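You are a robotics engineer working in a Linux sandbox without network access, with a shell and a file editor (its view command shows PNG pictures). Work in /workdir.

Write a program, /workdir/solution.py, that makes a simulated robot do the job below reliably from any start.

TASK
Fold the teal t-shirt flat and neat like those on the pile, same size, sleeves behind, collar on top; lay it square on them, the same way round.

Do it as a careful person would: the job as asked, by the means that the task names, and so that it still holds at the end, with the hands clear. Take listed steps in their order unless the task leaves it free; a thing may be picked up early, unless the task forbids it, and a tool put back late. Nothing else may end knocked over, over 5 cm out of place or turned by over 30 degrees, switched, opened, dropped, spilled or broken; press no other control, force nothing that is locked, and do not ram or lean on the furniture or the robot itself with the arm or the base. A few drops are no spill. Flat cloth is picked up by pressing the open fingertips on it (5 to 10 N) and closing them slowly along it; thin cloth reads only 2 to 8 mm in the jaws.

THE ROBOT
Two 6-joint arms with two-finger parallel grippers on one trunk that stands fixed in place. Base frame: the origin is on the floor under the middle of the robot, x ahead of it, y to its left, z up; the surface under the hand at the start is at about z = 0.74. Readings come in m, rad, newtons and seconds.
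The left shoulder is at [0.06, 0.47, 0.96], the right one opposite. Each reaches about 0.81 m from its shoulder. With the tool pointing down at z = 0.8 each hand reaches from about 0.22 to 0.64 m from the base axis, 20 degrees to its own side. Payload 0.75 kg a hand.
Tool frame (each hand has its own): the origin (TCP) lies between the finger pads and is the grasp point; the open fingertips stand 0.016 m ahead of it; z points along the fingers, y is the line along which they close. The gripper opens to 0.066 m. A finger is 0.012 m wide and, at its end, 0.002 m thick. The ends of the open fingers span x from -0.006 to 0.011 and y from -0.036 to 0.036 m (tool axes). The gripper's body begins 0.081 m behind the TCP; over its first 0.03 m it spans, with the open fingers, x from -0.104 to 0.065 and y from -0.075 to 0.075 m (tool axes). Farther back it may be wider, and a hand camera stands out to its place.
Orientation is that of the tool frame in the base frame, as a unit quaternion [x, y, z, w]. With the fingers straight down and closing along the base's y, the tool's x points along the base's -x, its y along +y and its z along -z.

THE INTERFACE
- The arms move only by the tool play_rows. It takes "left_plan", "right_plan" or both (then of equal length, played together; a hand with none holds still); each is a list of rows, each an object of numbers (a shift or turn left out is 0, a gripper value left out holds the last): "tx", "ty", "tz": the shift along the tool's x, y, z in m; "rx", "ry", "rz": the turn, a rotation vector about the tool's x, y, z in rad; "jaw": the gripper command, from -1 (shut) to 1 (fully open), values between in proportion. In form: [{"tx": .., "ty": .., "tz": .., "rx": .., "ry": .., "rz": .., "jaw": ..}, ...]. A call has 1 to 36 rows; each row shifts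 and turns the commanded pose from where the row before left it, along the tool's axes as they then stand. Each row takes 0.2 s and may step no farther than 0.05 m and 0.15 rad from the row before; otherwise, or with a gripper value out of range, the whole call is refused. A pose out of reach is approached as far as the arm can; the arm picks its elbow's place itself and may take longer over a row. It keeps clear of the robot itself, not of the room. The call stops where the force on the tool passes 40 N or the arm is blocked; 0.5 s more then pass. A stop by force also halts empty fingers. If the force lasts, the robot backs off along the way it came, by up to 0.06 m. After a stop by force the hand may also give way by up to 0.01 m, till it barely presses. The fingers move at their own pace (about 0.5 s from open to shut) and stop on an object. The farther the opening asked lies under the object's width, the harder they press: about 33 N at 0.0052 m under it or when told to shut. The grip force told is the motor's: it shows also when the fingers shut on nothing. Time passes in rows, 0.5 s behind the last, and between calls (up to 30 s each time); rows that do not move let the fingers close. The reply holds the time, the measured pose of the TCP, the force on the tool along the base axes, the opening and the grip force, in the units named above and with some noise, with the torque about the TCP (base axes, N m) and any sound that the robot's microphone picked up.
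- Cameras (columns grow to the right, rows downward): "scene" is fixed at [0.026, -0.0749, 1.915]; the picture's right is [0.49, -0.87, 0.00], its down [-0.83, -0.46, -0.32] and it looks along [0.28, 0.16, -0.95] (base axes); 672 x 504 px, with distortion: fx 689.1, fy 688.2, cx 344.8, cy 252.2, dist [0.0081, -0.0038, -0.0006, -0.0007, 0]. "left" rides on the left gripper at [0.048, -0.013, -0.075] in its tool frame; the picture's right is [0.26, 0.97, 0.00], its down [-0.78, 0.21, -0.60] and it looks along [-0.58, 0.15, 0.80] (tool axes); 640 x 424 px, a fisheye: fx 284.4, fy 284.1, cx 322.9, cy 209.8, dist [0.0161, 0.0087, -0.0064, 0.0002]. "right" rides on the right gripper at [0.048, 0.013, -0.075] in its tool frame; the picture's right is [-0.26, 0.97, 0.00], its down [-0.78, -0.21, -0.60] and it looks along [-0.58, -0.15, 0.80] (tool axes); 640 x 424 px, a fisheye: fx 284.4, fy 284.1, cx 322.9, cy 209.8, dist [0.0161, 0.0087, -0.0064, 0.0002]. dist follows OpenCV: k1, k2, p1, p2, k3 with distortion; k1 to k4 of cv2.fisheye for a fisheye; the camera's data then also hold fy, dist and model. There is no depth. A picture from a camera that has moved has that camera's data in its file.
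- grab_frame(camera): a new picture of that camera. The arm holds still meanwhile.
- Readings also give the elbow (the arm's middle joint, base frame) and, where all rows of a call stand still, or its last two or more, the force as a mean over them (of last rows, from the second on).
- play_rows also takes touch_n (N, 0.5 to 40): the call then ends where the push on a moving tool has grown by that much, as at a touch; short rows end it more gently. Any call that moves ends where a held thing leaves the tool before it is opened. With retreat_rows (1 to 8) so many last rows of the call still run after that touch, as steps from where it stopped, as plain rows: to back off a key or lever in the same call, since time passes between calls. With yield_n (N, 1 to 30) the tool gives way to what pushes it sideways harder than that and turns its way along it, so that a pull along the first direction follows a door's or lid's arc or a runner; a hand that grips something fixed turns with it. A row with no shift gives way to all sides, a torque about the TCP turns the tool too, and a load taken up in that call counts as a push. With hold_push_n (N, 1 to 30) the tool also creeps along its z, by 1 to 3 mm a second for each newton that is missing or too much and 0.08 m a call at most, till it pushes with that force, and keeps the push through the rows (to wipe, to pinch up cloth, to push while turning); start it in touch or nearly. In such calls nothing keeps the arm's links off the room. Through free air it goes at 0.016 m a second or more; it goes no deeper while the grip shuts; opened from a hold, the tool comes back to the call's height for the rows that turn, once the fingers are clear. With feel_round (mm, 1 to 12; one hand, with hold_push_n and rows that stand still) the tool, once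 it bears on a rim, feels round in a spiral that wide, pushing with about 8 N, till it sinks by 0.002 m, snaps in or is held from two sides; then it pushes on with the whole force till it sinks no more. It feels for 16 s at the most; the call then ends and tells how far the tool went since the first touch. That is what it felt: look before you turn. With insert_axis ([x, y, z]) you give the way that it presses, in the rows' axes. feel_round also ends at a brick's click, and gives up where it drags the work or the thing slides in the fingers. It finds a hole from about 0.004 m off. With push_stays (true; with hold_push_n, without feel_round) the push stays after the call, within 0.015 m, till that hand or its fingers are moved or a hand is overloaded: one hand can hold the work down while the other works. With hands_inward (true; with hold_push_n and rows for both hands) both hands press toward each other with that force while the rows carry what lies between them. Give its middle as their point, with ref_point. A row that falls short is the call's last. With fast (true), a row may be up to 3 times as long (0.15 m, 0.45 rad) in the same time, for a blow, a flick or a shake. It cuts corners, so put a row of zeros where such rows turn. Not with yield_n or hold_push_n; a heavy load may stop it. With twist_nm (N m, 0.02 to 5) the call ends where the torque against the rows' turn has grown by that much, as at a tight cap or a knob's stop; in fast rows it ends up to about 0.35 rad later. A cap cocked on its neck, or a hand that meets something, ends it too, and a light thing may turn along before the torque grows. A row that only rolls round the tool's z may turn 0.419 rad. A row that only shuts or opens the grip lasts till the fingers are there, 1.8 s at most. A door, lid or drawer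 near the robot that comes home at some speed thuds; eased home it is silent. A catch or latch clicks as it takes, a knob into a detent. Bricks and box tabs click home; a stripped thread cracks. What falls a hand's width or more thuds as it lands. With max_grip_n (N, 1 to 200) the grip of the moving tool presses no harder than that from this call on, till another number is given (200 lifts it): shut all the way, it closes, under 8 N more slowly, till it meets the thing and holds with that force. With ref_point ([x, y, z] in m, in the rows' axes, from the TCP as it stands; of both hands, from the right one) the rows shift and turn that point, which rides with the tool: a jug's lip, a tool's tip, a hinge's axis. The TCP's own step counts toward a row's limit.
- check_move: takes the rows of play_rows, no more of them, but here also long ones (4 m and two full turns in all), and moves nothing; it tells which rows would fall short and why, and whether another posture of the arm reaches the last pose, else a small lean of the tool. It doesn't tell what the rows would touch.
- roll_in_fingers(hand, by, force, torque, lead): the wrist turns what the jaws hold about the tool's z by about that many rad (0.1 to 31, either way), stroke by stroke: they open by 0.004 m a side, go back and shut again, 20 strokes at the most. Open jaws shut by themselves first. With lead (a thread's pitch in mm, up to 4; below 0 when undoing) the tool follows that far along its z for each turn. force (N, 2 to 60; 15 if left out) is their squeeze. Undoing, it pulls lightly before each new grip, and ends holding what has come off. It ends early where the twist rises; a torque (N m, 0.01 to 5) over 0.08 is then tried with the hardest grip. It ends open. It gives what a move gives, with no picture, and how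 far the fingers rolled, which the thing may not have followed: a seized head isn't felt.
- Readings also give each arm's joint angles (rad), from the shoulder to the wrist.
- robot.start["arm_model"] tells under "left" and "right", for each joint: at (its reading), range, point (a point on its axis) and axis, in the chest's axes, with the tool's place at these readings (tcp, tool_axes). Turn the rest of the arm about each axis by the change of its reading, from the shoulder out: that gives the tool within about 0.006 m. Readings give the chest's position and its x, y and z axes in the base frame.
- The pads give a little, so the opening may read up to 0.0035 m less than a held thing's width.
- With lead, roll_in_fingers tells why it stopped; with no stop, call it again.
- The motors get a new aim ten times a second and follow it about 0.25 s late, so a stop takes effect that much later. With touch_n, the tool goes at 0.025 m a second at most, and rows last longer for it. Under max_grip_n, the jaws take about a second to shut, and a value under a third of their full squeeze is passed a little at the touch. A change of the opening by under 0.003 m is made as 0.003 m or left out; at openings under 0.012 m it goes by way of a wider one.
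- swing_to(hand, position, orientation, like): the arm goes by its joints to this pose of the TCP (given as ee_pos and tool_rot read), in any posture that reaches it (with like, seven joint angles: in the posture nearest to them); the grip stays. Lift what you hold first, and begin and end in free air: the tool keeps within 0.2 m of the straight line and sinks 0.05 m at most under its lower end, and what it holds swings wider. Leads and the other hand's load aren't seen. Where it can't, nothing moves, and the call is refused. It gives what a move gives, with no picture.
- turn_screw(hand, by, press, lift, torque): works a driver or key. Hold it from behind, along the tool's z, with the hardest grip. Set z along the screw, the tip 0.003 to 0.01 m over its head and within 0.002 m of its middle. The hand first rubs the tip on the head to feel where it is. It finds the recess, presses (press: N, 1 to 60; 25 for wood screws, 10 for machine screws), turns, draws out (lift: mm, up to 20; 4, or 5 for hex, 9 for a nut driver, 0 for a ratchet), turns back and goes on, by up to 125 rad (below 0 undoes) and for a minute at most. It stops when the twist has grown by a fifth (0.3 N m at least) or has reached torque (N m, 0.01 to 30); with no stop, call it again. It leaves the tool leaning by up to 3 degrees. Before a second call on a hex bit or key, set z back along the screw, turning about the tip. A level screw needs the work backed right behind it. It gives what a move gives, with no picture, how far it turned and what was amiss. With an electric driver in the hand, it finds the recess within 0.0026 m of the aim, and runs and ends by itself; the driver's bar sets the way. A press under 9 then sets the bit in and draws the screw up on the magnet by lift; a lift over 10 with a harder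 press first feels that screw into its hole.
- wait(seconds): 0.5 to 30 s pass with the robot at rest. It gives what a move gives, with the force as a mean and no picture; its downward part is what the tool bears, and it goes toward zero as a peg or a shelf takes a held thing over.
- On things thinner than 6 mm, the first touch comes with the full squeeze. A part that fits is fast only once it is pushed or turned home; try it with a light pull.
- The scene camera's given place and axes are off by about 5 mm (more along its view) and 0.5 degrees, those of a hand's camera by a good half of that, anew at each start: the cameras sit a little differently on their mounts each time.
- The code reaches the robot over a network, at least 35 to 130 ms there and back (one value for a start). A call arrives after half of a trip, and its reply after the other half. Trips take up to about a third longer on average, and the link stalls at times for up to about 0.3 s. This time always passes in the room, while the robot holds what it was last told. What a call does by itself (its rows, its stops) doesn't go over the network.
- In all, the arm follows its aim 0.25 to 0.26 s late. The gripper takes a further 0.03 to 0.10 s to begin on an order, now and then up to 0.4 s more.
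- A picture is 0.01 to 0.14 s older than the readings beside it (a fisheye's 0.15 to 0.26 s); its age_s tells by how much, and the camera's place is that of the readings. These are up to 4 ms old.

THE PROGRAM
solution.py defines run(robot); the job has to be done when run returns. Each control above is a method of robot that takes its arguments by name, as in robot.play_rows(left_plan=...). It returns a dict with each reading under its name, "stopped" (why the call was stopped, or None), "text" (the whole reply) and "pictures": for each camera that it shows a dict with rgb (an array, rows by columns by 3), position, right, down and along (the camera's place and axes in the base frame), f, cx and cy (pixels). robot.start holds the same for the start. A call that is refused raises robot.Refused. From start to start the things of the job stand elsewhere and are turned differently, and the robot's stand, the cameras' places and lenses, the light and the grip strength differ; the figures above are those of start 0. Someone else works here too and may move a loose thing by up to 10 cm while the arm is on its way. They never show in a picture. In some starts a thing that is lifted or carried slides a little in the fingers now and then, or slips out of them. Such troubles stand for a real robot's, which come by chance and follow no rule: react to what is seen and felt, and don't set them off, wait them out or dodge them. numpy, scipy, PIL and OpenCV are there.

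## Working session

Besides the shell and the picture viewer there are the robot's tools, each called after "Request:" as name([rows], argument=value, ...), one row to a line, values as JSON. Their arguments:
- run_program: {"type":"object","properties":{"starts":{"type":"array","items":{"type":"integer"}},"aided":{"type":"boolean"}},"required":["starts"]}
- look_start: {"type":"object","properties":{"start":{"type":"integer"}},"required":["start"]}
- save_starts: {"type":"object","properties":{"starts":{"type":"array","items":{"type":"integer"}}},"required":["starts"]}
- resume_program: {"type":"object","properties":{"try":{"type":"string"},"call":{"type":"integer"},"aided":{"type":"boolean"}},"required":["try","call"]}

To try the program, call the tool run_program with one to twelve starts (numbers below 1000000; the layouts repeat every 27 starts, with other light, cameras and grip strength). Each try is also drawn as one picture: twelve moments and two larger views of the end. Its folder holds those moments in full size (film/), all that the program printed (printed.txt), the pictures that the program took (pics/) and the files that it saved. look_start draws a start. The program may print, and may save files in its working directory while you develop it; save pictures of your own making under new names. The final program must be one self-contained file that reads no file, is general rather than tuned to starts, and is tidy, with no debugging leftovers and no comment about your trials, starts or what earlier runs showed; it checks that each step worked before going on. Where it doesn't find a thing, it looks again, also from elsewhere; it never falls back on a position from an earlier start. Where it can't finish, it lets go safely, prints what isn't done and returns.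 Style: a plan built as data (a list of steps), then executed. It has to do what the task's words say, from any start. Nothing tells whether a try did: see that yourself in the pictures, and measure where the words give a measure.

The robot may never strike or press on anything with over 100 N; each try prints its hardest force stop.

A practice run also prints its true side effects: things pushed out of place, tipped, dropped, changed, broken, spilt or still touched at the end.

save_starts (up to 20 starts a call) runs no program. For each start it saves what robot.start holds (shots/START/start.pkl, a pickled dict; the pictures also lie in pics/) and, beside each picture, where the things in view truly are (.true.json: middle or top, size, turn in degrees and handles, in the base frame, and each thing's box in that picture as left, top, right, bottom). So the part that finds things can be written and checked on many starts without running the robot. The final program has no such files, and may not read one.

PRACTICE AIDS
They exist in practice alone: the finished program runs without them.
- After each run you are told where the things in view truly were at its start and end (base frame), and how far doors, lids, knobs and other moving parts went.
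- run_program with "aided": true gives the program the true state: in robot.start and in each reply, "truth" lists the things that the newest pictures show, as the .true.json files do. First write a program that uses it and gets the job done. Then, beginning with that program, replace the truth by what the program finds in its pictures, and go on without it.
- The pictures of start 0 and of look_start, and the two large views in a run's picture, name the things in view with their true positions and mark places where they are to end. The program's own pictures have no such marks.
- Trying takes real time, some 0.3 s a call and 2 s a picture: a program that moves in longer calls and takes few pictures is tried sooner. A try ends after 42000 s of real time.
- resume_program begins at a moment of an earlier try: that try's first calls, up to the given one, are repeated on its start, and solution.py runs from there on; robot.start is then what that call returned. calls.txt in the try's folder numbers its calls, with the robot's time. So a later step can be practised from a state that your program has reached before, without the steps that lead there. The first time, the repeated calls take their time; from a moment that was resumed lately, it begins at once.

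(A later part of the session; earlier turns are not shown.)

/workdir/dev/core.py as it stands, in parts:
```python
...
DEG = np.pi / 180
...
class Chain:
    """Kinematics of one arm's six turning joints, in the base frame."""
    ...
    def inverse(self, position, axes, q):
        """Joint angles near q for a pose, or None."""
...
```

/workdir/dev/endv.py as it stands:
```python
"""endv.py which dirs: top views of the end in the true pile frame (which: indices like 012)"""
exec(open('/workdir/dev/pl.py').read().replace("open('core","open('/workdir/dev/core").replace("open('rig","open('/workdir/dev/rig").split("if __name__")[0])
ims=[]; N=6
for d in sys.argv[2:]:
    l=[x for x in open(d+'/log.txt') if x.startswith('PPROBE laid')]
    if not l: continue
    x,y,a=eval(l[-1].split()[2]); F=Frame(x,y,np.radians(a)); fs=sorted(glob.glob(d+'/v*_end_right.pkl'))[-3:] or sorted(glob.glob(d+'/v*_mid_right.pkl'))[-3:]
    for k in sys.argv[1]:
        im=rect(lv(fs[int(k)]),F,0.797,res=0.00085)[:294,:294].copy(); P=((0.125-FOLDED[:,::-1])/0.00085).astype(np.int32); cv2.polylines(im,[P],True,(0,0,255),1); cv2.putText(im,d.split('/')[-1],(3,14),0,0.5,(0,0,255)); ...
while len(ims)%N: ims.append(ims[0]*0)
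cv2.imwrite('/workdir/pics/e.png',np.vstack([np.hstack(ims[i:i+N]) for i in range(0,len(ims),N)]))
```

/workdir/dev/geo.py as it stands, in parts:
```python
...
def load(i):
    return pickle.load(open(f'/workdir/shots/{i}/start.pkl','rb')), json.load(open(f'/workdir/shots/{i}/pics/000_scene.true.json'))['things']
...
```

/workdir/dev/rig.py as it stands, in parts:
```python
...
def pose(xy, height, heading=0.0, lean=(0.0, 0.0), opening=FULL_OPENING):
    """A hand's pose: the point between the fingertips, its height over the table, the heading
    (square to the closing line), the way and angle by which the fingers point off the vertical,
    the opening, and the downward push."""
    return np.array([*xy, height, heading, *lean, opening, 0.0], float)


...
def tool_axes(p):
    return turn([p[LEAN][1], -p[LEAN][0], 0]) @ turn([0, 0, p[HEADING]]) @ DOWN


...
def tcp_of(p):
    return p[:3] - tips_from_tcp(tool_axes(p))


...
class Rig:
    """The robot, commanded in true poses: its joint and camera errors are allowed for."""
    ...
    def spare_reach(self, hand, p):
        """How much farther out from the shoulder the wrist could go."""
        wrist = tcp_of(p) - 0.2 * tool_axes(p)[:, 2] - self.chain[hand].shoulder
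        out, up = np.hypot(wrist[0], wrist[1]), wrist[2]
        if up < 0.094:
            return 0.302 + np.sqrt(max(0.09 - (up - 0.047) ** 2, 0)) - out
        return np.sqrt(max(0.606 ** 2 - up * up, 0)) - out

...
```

```bash
cd /workdir/runs && ls 029_start3 | head -80; sed -n 85,125p 029_start3/log.txt | cut -c1-260
```

```text
calls.txt
film
film.png
log.txt
pics
printed.txt
snap_back.pkl
snap_fetch.pkl
snap_flap1.pkl
snap_flap2.pkl
snap_half.pkl
snap_onpile.pkl
snap_round.pkl
snap_slide.pkl
snap_survey.pkl
solution.py
v001_survey_scene.pkl
v002_survey_left.pkl
v003_survey_left.pkl
v004_survey_right.pkl
v005_survey_right.pkl
v006_survey_left.pkl
v007_survey_left.pkl
v008_survey_left.pkl
v009_survey_left.pkl
v010_survey_left.pkl
v011_survey_left.pkl
v012_survey_right.pkl
v013_survey_right.pkl
v014_survey_right.pkl
v015_survey_right.pkl
v016_survey_right.pkl
v017_survey_right.pkl
v018_survey_scene.pkl
v019_survey_left.pkl
v020_survey_right.pkl
v021_pile_right.pkl
v022_pile_right.pkl
v023_survey_scene.pkl
v024_over_left.pkl
v025_over_right.pkl
v026_look_left.pkl
v027_look_right.pkl
v028_look_scene.pkl
v029_slide_scene.pkl
v030_over_left.pkl
v031_over_right.pkl
v032_drag_scene.pkl
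v033_drag_left.pkl
v034_drag_right.pkl
v035_look_left.pkl
v036_look_right.pkl
v037_look_scene.pkl
v038_flap1_scene.pkl
v039_over_left.pkl
v040_over_right.pkl
v041_look_left.pkl
v042_look_right.pkl
v043_look_scene.pkl
v044_over_left.pkl
v045_over_right.pkl
v046_drag_scene.pkl
v047_drag_left.pkl
v048_drag_right.pkl
v049_look_left.pkl
v050_look_right.pkl
v051_look_scene.pkl
v052_flap2_scene.pkl
v053_over_left.pkl
v054_over_right.pkl
v055_lift_scene.pkl
v056_lift_left.pkl
v057_lift_right.pkl
v058_look_left.pkl
v059_look_right.pkl
v060_look_scene.pkl
v061_half_scene.pkl
v062_over_left.pkl
v063_look_left.pkl
v064_look_right.pkl
down     t=127/248 l xy=[ 0.302 -0.027] h=-0.6 a=[-47.   2.   3.] d=[ 1.8  2.9 -2.6] F=[0.6, -2.7, 12.5] w=33.5 g=0
down     t=127/248 r xy=[ 0.551 -0.116] h=2.4 a=[-0.  5.  3.] d=[-1.8  4.3  0.4] F=[-9.9, -6.6, 10.2] w=30.2 g=0
down     t=128/263 l xy=[ 0.302 -0.027] h=-0.6 a=[-47.   2.   3.] d=[1.8 2.9 0. ] F=[-3.0, 5.3, 14.0] w=33.5 g=0
down     t=128/263 r xy=[ 0.551 -0.116] h=1.8 a=[-0.  5.  3.] d=[-2.   4.2 -0.2] F=[-9.2, -6.6, 9.0] w=30.2 g=0
close    t=130/307 l xy=[ 0.309 -0.023] h=0.0 a=[-48.   2.   2.] d=[-2.9 -3.3  1.5] F=[1.4, -8.2, 5.8] w=2.0 g=33
close    t=130/307 r xy=[ 0.553 -0.107] h=3.1 a=[-1.  5.  3.] d=[0.4 0.2 1.9] F=[-8.9, -7.6, 10.4] w=2.7 g=8
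drag     t=132/356 l xy=[ 0.322 -0.102] h=9.9 a=[-49.   8. -11.] d=[ 1.8  5.5 -4.1] F=[4.7, -10.2, -3.2] w=2.0 g=33
drag     t=132/356 r xy=[ 0.558 -0.201] h=11.0 a=[-2.  5.  4.] d=[-1.5  2.  -3. ] F=[8.6, 5.0, -3.5] w=2.7 g=7
dragged (0.308,0.010,-3.3) 139 229
PROBE drag (18,-115,17) (0,132,5) (267,205,3) (267,-201,12) (339,-3,2) top 20
arc      t=139/517 l xy=[0.339 0.016] h=17.3 a=[ 20.  10. -33.] d=[-0.6 -1.3  1.3] F=[0.8, -0.2, 1.8] w=1.8 g=33
arc      t=139/517 r xy=[0.594 0.028] h=17.7 a=[-2. 34. 32.] d=[-1.6  3.5  1.7] F=[0.1, 1.8, 2.0] w=2.7 g=8
PROBE arc (30,9,19) (0,132,3) (269,203,3) (291,27,26) (337,-6,2) top 38
open     t=141/552 r xy=[0.597 0.051] h=18.9 a=[-3. 43. 41.] d=[-0.7 -3.4 -1.1] F=[-1.0, -4.8, 3.6] w=21.7 g=0
open     t=141/552 l xy=[0.34  0.029] h=17.1 a=[ 21.  10. -33.] d=[-0.3  0.1 -2.9] F=[2.5, -3.5, -4.9] w=22.5 g=0
     | right hand out of reach, approached as far as the arm can: row 6 (row 6: the arm can't take that pose from this posture; short by 0.011 m and 0.105 rad)
up       t=143/576 r xy=[0.591 0.05 ] h=15.4 a=[-2. 43. 41.] d=[ 56.1  58.  -74.6] F=[0.8, 4.6, -6.3] w=21.7 g=0
up       t=143/576 l xy=[0.338 0.037] h=39.8 a=[ 21.  10. -33.] d=[ 14.6 -46.5 -79.7] F=[2.9, -4.5, -4.5] w=22.5 g=0
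     | right hand out of reach, approached as far as the arm can: row 1 (row 1: the arm can't take that pose from this posture; short by 0.019 m and 0.035 rad)
PROBE open (17,20,14) (0,132,3) (270,202,3) (283,61,8) (335,-7,2) top 20
look     t=144/593 l xy=[0.372 0.054] h=82.9 a=[  1.   9. -28.] d=[-126.8  -66.4 -137.1] F=[0.1, -0.6, -3.5] w=31.0 g=0
look     t=144/593 r xy=[ 0.555 -0.023] h=59.0 a=[ 3. 38. 36.] d=[ 235.5  416.7 -141. ] F=[3.9, 4.6, -5.8] w=30.5 g=0
     | right hand out of reach, approached as far as the arm can: row 4 (row 4: the arm can't take that pose from this posture; short by 0.023 m and 0.035 rad)
look     t=150/598 r xy=[ 0.505 -0.115] h=235.9 a=[80.  8.  7.] d=[ 6.2  7.8 15.9] F=[-7.4, -6.9, -2.6] w=65.5 g=0
look     t=150/598 l xy=[0.321 0.435] h=201.8 a=[-30.   1.  -2.] d=[ 1.3 -5.3  1.8] F=[0.4, 0.3, -2.8] w=66.0 g=0
look     t=154/602 l xy=[0.322 0.435] h=202.8 a=[-30.   1.  -2.] d=[ 2.  -4.9  2.8] F=[1.6, -0.3, -1.9] w=66.0 g=0
look     t=154/602 r xy=[ 0.332 -0.437] h=209.1 a=[30.  4.  2.] d=[11.6  2.9  9.1] F=[5.1, 0.3, -0.1] w=65.5 g=0
found (0.307,0.011,-4.4) [300. 300.  45.  65. -10.] 477 560
   TRUTH flap1 {'centre': [0.49, 0.028, 0.744], 'top_z': 0.76, 'own_corners': [[0.327, 0.03, 0.754], [0.316, 0.143, 0.743], [0.59, 0.196, 0.742], [0.595, 0.055, 0.751]], 'lies_open': 0.74, 'neck': [0.643, -0.018, 0.742]}
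   TRUE FRAME [0.322 0.086] -18.0
SNAP flap1 154.4
===== flap2 0 {'next_to_pile': False, 'widths': (0.046, 0.084)}
goal (0.305,0.035,0.0)
over     t=160/608 l xy=[0.585 0.201] h=97.7 a=[-7.  2. -5.] d=[ 2.4 -6.3 10.9] F=[-9.6, 5.8, 0.0] w=66.0 g=0
over     t=160/608 r xy=[0.282 0.13 ] h=92.9 a=[41. 26. 21.] d=[-4.6 13.2 17.4] F=[-1.6, -8.9, 0.8] w=65.5 g=0
hover 194 156 289 [0.3 1.1]
aim left [-1.2  1. ]
aim right [1.6 0.4]
over     t=163/612 l xy=[0.585 0.199] h=43.6 a=[-7.  2. -4.] d=[ 3.2 -5.6 13.7] F=[1.3, -0.5, 1.7] w=30.2 g=0
over     t=163/612 r xy=[0.309 0.146] h=45.8 a=[41. 26. 21.] d=[-2.1 12.7 19.6] F=[-3.4, -8.0, 2.0] w=34.3 g=0
down     t=165/618 l xy=[0.587 0.197] h=7.9 a=[-7.  2. -4.] d=[ 4.4 -6.   5.9] F=[0.6, -0.3, 2.1] w=30.2 g=0
```

```bash
cd /workdir/runs && python3 ../dev/endv.py 01 029_start{0,1,3,14,18,26,9,21,4,7,12,22} && grep -H -E "^(PPROBE laid)" 029_start*/log.txt | cut -c1-200 | awk 'NR%2==0'; cat ../dev/pl.py
```

```text
029_start0/log.txt:PPROBE laid (0.449,-0.281,14.0) 2 (69,38,8) (58,-59,12) (52,36,12) (37,-53,22) (85,12,2) (-2,-1,15) top 32
029_start1/log.txt:PPROBE laid (0.444,-0.381,-29.0) 2 (57,16,5) (46,-52,7) (72,4,1) (35,-49,16) (81,11,2) (-10,-6,13) top 36
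029_start12/log.txt:PPROBE laid (0.500,-0.274,-26.0) 2 (77,18,7) (63,-81,5) (71,11,9) (56,-58,18) (88,-10,-2) (5,-9,13) top 34
029_start14/log.txt:PPROBE laid (0.494,-0.228,24.0) 2 (58,22,11) (57,-81,5) (55,24,13) (25,-60,15) (89,-3,1) (-5,-8,13) top 33
029_start18/log.txt:PPROBE laid (0.329,-0.318,8.0) 2 (77,39,10) (62,-53,10) (53,23,8) (73,-23,1) (86,-12,2) (1,0,13) top 33
029_start21/log.txt:PPROBE laid (0.457,-0.403,-22.0) 2 (84,71,0) (69,-56,3) (89,20,-1) (77,-7,15) (95,17,1) (16,2,14) top 33
029_start22/log.txt:PPROBE laid (0.401,-0.395,39.0) 2 (67,-22,5) (69,-70,2) (74,10,11) (72,-61,13) (90,-25,-3) (9,-15,15) top 34
029_start3/log.txt:PPROBE laid (0.386,-0.215,-2.0) 2 (58,-2,5) (72,-7,5) (56,50,5) (53,-51,14) (84,9,2) (-1,-2,14) top 39
029_start7/log.txt:PPROBE laid (0.403,-0.468,33.0) 2 (69,50,7) (75,-77,7) (84,-4,1) (41,-30,10) (89,12,0) (3,0,11) top 31
029_start9/log.txt:PPROBE laid (0.568,-0.242,29.0) 2 (59,94,-24) (71,-31,9) (60,18,5) (65,-48,13) (91,-22,-5) (5,-6,12) top 38
import sys,pickle,glob,re
exec(open('core.py').read()); exec(open('rig.py').read())
np.set_printoptions(precision=3,suppress=True,linewidth=200)
def lv(f):
    v=View.__new__(View); v.__dict__=pickle.load(open(f,'rb')); return v
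def pile_truth(d):
    l=[x for x in open(d+'/log.txt') if x.startswith('PILE')][0]; T=eval(l[5:]); t=max(T,key=lambda t:t['centre'][2])
    return Frame(*t['centre'][:2],np.radians(t['yaw']+90))
def rect(v,F,z,half=0.125,res=0.001):
    U,V=np.meshgrid(np.arange(half,-half,-res),np.arange(half,-half,-res),indexing='ij')
    P=F.to_base(np.stack([U,V],-1)); m=v.pixels(np.concatenate([P,U[...,None]*0+z],-1)).astype(np.float32)
    return cv2.remap(v.rgb[:,:,::-1].copy(),m[...,0],m[...,1],cv2.INTER_CUBIC)
if __name__=='__main__':
    rows=[]
    for pair in ((2,3),(7,9),(18,22),(23,26)):
        r=[]
        for s in pair:
            d=f'../runs/015_start{s}'; F=pile_truth(d)
            for f in sorted(glob.glob(d+'/v*_pile_right.pkl')):
                im=rect(lv(f),F,0.772); cv2.rectangle(im,(125-82,125-89),(125+82,125+89),(0,0,255),1); cv2.putText(im,str(s),(3,14),0,0.5,(0,0,255)); r.append(im)
        rows.append(np.hstack(r))
    cv2.imwrite('../pics/m.png',np.vstack(rows))
```

View /workdir/pics/e.png

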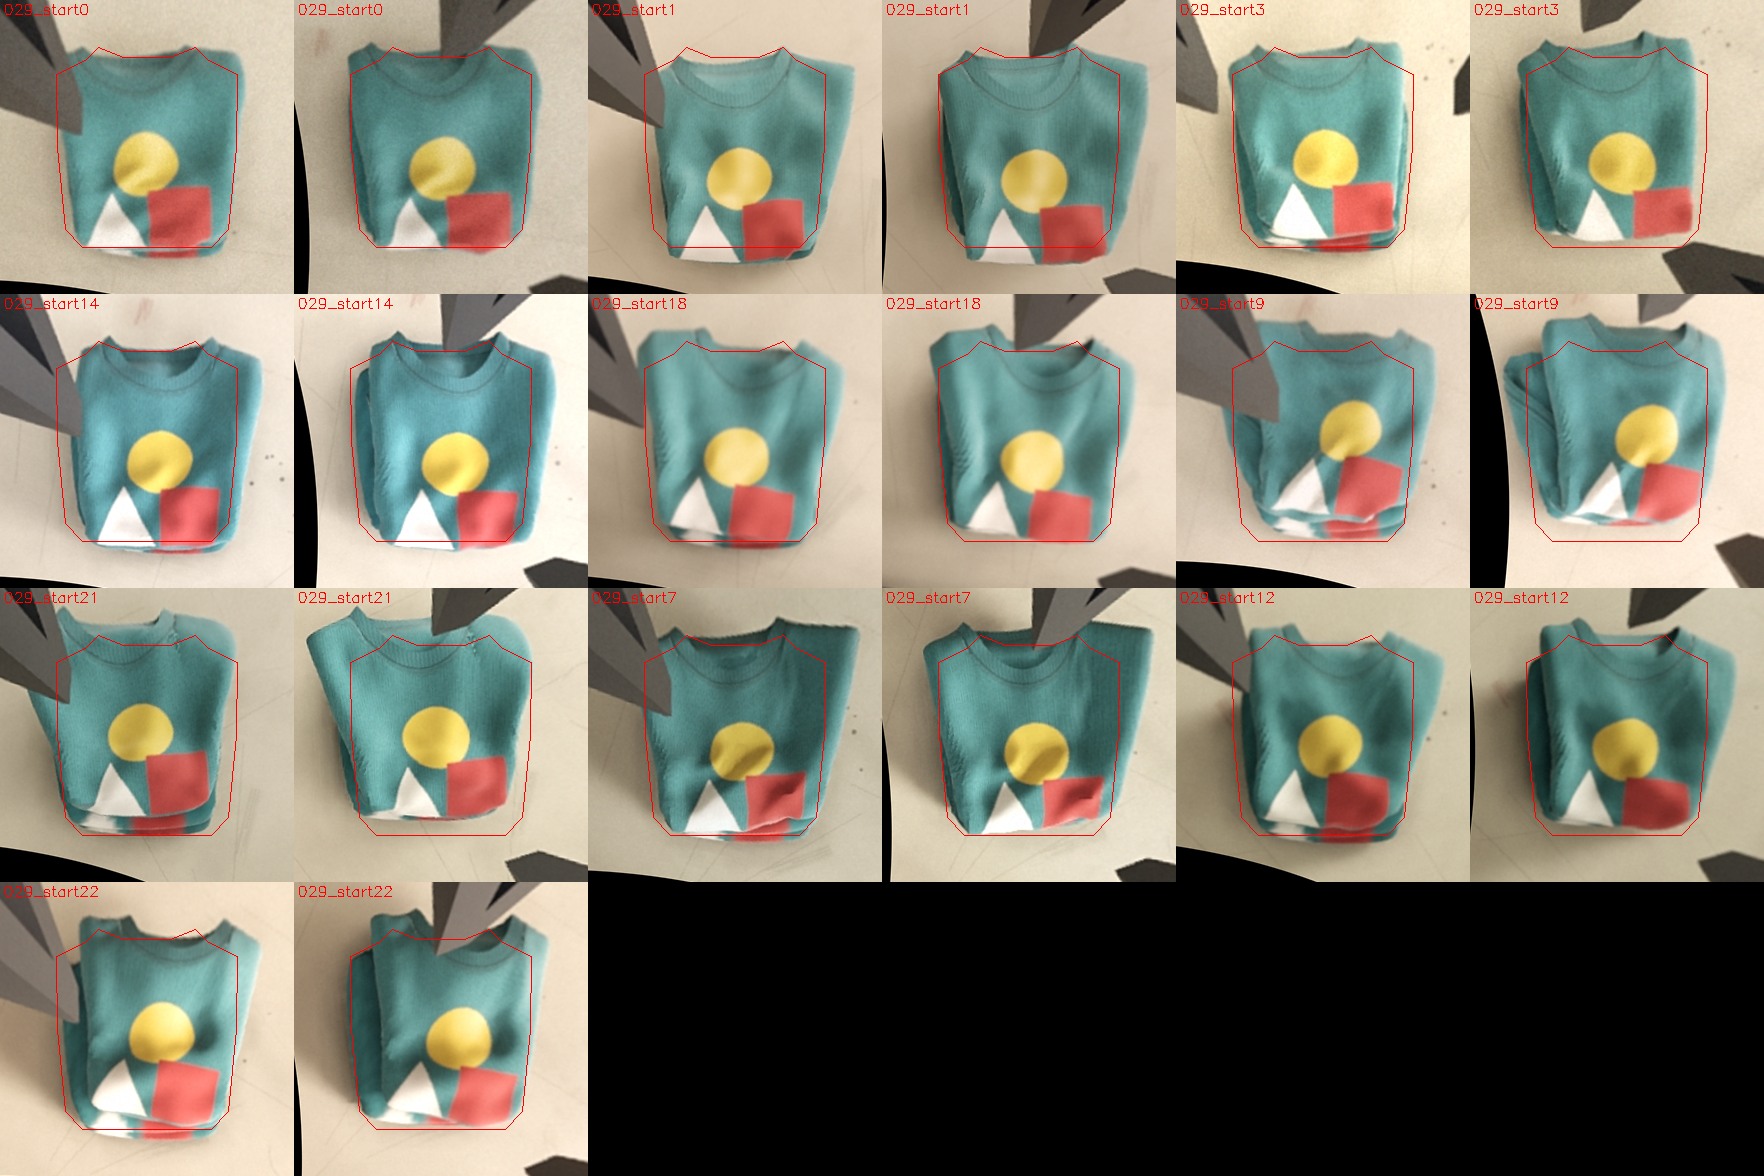

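```bash
cd /workdir/dev && cat > t2.py <<'E'
exec(open('pl.py').read().split("if __name__")[0])
S=pickle.load(open('../runs/029_start3/snap_slide.pkl','rb'))
c=Chain.__new__(Chain); c.__dict__=S['chain']['right']; print(np.degrees(c.range).round(0).tolist(), np.degrees(S['errors']['right'][:6]))
q=S['command']['right'][2]
for xy,h,lean in (((0.55,-0.11),0.01,(5,3)),((0.58,-0.03),0.05,(20,20)),((0.594,0.028),0.017,(34,32)),((0.597,0.051),0.017,(43,41)),((0.597,0.051),0.017,(34,32)),((0.58,0.035),0.017,(30,30))):
    p=pose(xy,h,-3*DEG,np.array(lean)*DEG); r=c.inverse(tcp_of(p),tool_axes(p),q)
    class R: chain={'right':c}
    print(xy,lean,None if r is None else np.degrees(r-S['errors']['right'][:6]).round(1),Rig.spare_reach(R,'right',p))
    if r is not None: q=r
E
python3 t2.py; grep -n "SNAP" ../runs/018_start18/log.txt; grep -n -E "found" ../runs/018_start18/log.txt; sed -n 140,176p ../runs/018_start18/calls.txt | cut -c1-100
```

```text
[[-175.0, 175.0], [-104.0, 70.0], [2.0, 178.0], [-175.0, 175.0], [-105.0, 126.0], [-175.0, 175.0]] [-0.178  0.016 -0.298  1.449 -1.505 -1.386]
(0.55, -0.11) (5, 3) [36.7 63.7 40.8 -2.  71.5 41. ] 0.013034053082557229
(0.58, -0.03) (20, 20) [39.6 59.7 45.3  2.2 48.7 41.9] 0.02191666838768691
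(0.594, 0.028) (34, 32) [43.1 65.6 48.1 -0.6 21.4 46.6] 0.01318479698596553
(0.597, 0.051) (43, 41) [ 44.5  67.6  51.7 -19.9   3.2  66.7] 0.008417280325729304
(0.597, 0.051) (34, 32) [44.5 71.9 35.  -3.1 28.2 49.8] -0.00486065108846967
(0.58, 0.035) (30, 30) [44.1 66.1 44.9  0.2 28.5 47.1] 0.010440585236639377
50:SNAP survey 91.0
74:SNAP slide 117.5
111:SNAP flap1 157.6
148:SNAP flap2 197.4
184:SNAP half 240.1
231:SNAP onpile 320.7
71:found (0.297,0.003,-0.6) [300. 300. 300. 300. -10.] 536 557
108:found (0.289,-0.036,-1.0) [300. 300.  63.  69. -10.] 421 451
145:found (0.301,0.006,0.9) [ 81.  86.  64.  62. -10.] 351 389
181:found (0.197,0.011,0.5) [ 75.  83.  64.  68. 179.] 219 236
140 194.1 s wait
141 194.2 s grab_frame
142 197.4 s play_rows
143 197.6 s grab_frame
144 198.0 s grab_frame
145 202.6 s play_rows
146 203.7 s wait
147 203.8 s grab_frame
148 205.0 s wait
149 205.1 s grab_frame
150 206.6 s play_rows
151 208.8 s play_rows
152 209.6 s play_rows
153 211.6 s play_rows
154 214.5 s play_rows
155 214.6 s grab_frame
156 215.7 s wait
157 215.8 s grab_frame
158 216.9 s wait
159 217.1 s grab_frame
160 217.3 s grab_frame
161 220.9 s play_rows
162 221.1 s grab_frame
163 223.0 s play_rows
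164 224.7 s play_rows
165 224.8 s grab_frame
166 231.6 s play_rows
167 232.7 s wait
168 232.8 s grab_frame
169 235.8 s play_rows
170 236.9 s wait
171 237.1 s grab_frame
172 240.1 s play_rows
173 240.2 s grab_frame
174 240.6 s grab_frame
175 242.3 s play_rows
176 243.4 s wait
```

```bash
cd /workdir/runs && for d in 029_start*; do echo $d $(grep VARIANT $d/log.txt) ; grep -E "^(found|PROBE open|TROUB)" $d/log.txt | sed -n 1,8p | cut -c1-130; done 2>&1 | head -110
```

```text
029_start0 VARIANT a n
found (0.297,0.091,-0.7) [300. 300. 300. 300. -10.] 495 501
PROBE open (9,-8,17) (3,134,3) (275,198,3) (274,52,16) (339,-13,2) top 19
found (0.299,-0.034,-3.6) [300. 300.  60.  64. -10.] 423 457
PROBE open (8,-12,13) (12,9,17) (273,-52,19) (272,58,13) (337,-6,2) top 25
found (0.296,0.029,-1.7) [ 60.  79.  61.  60. -10.] 359 406
PROBE open (333,3,5) (333,11,6) (279,-45,16) (276,66,12) (342,2,2) top 42
found (0.194,0.040,-3.0) [ 58.  76.  58.  67. 182.] 212 246
found (0.634,0.035,164.3) [ 64.  75.  60.  66. 188.] 197 230
029_start1 VARIANT b n
found (0.297,0.028,-0.7) [300. 300. 300. 300. -10.] 599 645
PROBE open (15,5,20) (-3,138,3) (267,210,3) (279,62,11) (335,0,2) top 24
found (0.295,-0.036,-0.2) [300. 300.  55.  69. -10.] 488 532
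PROBE open (8,-13,14) (22,-2,25) (285,-37,20) (273,73,11) (335,15,2) top 32
found (0.292,0.024,1.8) [ 50.  78.  57.  69. -10.] 418 481
PROBE open (330,22,7) (316,17,5) (292,-44,14) (282,66,8) (340,7,2) top 39
found (0.194,0.021,2.1) [ 45.  79.  51.  73. 188.] 229 305
found (0.629,0.031,163.9) [ 50.  77.  53.  71. 191.] 242 302
029_start12 VARIANT b d
found (0.297,0.030,-0.9) [300. 300. 300. 300. -10.] 596 632
PROBE open (22,19,20) (0,138,2) (272,201,3) (281,60,14) (335,-11,2) top 27
found (0.293,-0.038,-3.1) [300. 300.  47.  65. -10.] 497 528
PROBE open (24,14,14) (20,1,26) (277,-44,20) (275,74,14) (335,12,2) top 32
found (0.292,0.026,2.1) [ 50.  76.  51.  65. -10.] 399 448
PROBE open (322,20,19) (329,14,3) (285,-49,17) (284,69,12) (342,5,2) top 42
found (0.194,0.023,2.1) [ 48.  74.  46.  71. 180.] 224 286
found (0.633,0.036,164.0) [ 48.  75.  48.  66. 189.] 214 260
029_start14 VARIANT a d
found (0.303,0.083,0.9) [300. 300. 300. 300. -10.] 496 575
PROBE open (8,-10,14) (-2,137,3) (268,206,2) (262,58,12) (335,-1,2) top 20
found (0.308,0.004,-5.6) [300. 300.  65.  66. -10.] 508 535
PROBE open (6,-13,13) (12,14,25) (275,-36,16) (256,71,12) (331,15,2) top 27
found (0.298,0.027,2.5) [ 64.  72.  66.  68. -10.] 399 441
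PROBE open (329,-6,4) (314,13,5) (281,-45,15) (264,64,11) (339,5,2) top 39
found (0.196,0.018,2.9) [ 65.  74.  62.  69. 178.] 262 286
found (0.632,0.048,166.9) [ 65.  74.  65.  68. 180.] 285 299
029_start18 VARIANT b d
found (0.298,0.003,-0.7) [300. 300. 300. 300. -10.] 539 560
PROBE open (17,15,14) (-4,133,3) (266,201,2) (279,53,13) (331,-8,2) top 27
found (0.291,-0.042,-0.4) [300. 300.  47.  67. -10.] 394 438
PROBE open (16,21,12) (17,-8,20) (284,-34,17) (278,64,12) (332,3,2) top 27
found (0.299,0.025,0.1) [ 59.  91.  43.  58. -10.] 335 411
PROBE open (313,40,13) (325,9,3) (292,-28,13) (287,72,11) (339,10,2) top 42
found (0.193,0.031,-0.5) [ 55.  85.  43.  68. 183.] 187 236
found (0.633,0.043,164.1) [ 51.  83.  48.  65. 189.] 205 254
029_start21 VARIANT b n
found (0.298,0.014,-0.7) [300. 300. 300. 300. -10.] 567 642
PROBE open (7,-9,10) (-3,131,2) (267,198,3) (274,41,11) (332,-13,2) top 21
found (0.297,-0.035,0.0) [300. 300.  61.  72. -10.] 493 529
PROBE open (2,-23,9) (16,-14,11) (284,-54,17) (270,52,10) (331,0,2) top 26
found (0.291,0.030,0.1) [ 53.  79.  66.  66. -10.] 400 468
PROBE open (342,-7,11) (326,-2,7) (287,-58,14) (279,49,6) (337,-4,2) top 45
found (0.193,0.030,-0.3) [ 49.  75.  56.  77. 183.] 235 312
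found (0.628,0.037,165.1) [ 56.  73.  55.  72. 185.] 219 272
029_start22 VARIANT c d
found (0.297,-0.006,0.7) [300. 300. 300. 300. -10.] 623 648
PROBE open (32,21,22) (4,136,2) (277,200,3) (297,49,13) (339,-11,2) top 27
found (0.292,-0.033,-0.3) [300. 300.  41.  69. -10.] 483 543
PROBE open (29,15,15) (31,-25,27) (296,-54,14) (293,59,12) (339,0,2) top 31
found (0.293,0.032,-0.1) [ 40.  77.  48.  66. -10.] 296 383
PROBE open (309,27,27) (322,29,8) (302,-53,15) (299,59,9) (345,1,2) top 46
found (0.193,0.022,2.4) [ 39.  76.  40.  76. 186.] 187 254
found (0.628,0.016,160.6) [ 41.  76.  37.  71. 184.] 212 280
029_start26 VARIANT c d
found (0.301,-0.014,2.6) [300. 300. 300. 300. -10.] 612 635
PROBE open (35,21,16) (-6,136,2) (264,210,2) (284,52,12) (332,0,2) top 29
found (0.293,-0.040,1.8) [300. 300.  44.  76. -10.] 470 505
PROBE open (25,14,14) (19,-20,23) (287,-30,14) (277,64,10) (328,14,2) top 31
found (0.289,0.022,3.0) [ 43.  79.  48.  77. -10.] 393 439
PROBE open (294,30,22) (321,-3,3) (294,-41,11) (288,57,6) (336,4,2) top 43
found (0.196,0.020,2.5) [ 38.  83.  45.  78. 181.] 230 300
found (0.624,0.015,159.7) [ 40.  83.  46.  73. 187.] 242 282
029_start3 VARIANT c n
found (0.300,0.100,-2.0) [300. 300. 300. 300. -10.] 563 606
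PROBE open (17,20,14) (0,132,3) (270,202,3) (283,61,8) (335,-7,2) top 20
found (0.307,0.011,-4.4) [300. 300.  45.  65. -10.] 477 560
TROUBLE the right hand has no cloth
found (0.305,0.013,-4.7) [300. 300.  47.  64. -10.] 494 536
PROBE open (10,21,14) (20,-26,28) (289,-55,26) (277,59,19) (331,4,2) top 39
found (0.296,0.034,-0.4) [ 35.  72.  43.  66. -10.] 415 455
PROBE open (322,26,23) (311,26,10) (296,-59,24) (286,54,17) (339,-1,2) top 47
029_start4 VARIANT c n
found (0.297,0.092,-1.3) [300. 300. 300. 300. -10.] 574 598
PROBE open (28,22,21) (4,137,3) (278,201,2) (291,62,11) (340,-8,2) top 22
found (0.296,0.001,-4.3) [300. 300.  43.  65. -10.] 507 540
PROBE open (26,18,13) (29,-25,18) (299,-49,16) (289,67,14) (342,1,2) top 32
found (0.290,0.032,-0.6) [ 39.  77.  46.  65. -10.] 371 429
TROUBLE the left hand has no cloth
found (0.279,0.032,-0.6) [ 39.  77.  45.  67. -10.] 352 418
TROUBLE the left hand has no cloth
029_start7 VARIANT a d
found (0.304,-0.017,2.7) [300. 300. 300. 300. -10.] 496 575
found (0.304,-0.015,2.9) [300. 300. 300. 300. -10.] 497 571
PROBE open (10,-10,17) (-6,135,2) (263,206,2) (269,46,12) (330,-3,2) top 25
found (0.297,-0.036,0.6) [300. 300.  64.  73. -10.] 410 456
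PROBE open (3,-22,21) (14,1,15) (273,-45,15) (264,51,13) (329,5,2) top 24
found (0.296,0.027,0.6) [ 58.  76.  67.  75. -10.] 312 367
PROBE open (332,0,5) (323,8,3) (276,-49,11) (272,47,11) (334,0,2) top 36
found (0.198,0.033,-0.2) [ 57.  78.  62.  76. 183.] 193 235
029_start9 VARIANT a n
found (0.303,0.101,-1.6) [300. 300. 300. 300. -10.] 453 539
PROBE open (5,-4,18) (-7,130,3) (264,196,3) (267,49,11) (328,-15,2) top 22
found (0.300,-0.038,-2.1) [300. 300.  56.  66. -10.] 442 471
PROBE open (0,-8,15) (9,2,22) (274,-44,16) (263,65,10) (328,5,2) top 26
found (0.290,0.034,0.3) [ 59.  77.  57.  65. -10.] 379 409
PROBE open (332,-1,9) (332,8,4) (278,-51,12) (270,61,9) (334,-1,2) top 44
found (0.197,0.033,0.9) [ 58.  75.  54.  70. 188.] 223 286
found (0.641,0.043,165.8) [ 55.  75.  52.  72. 193.] 203 271
```

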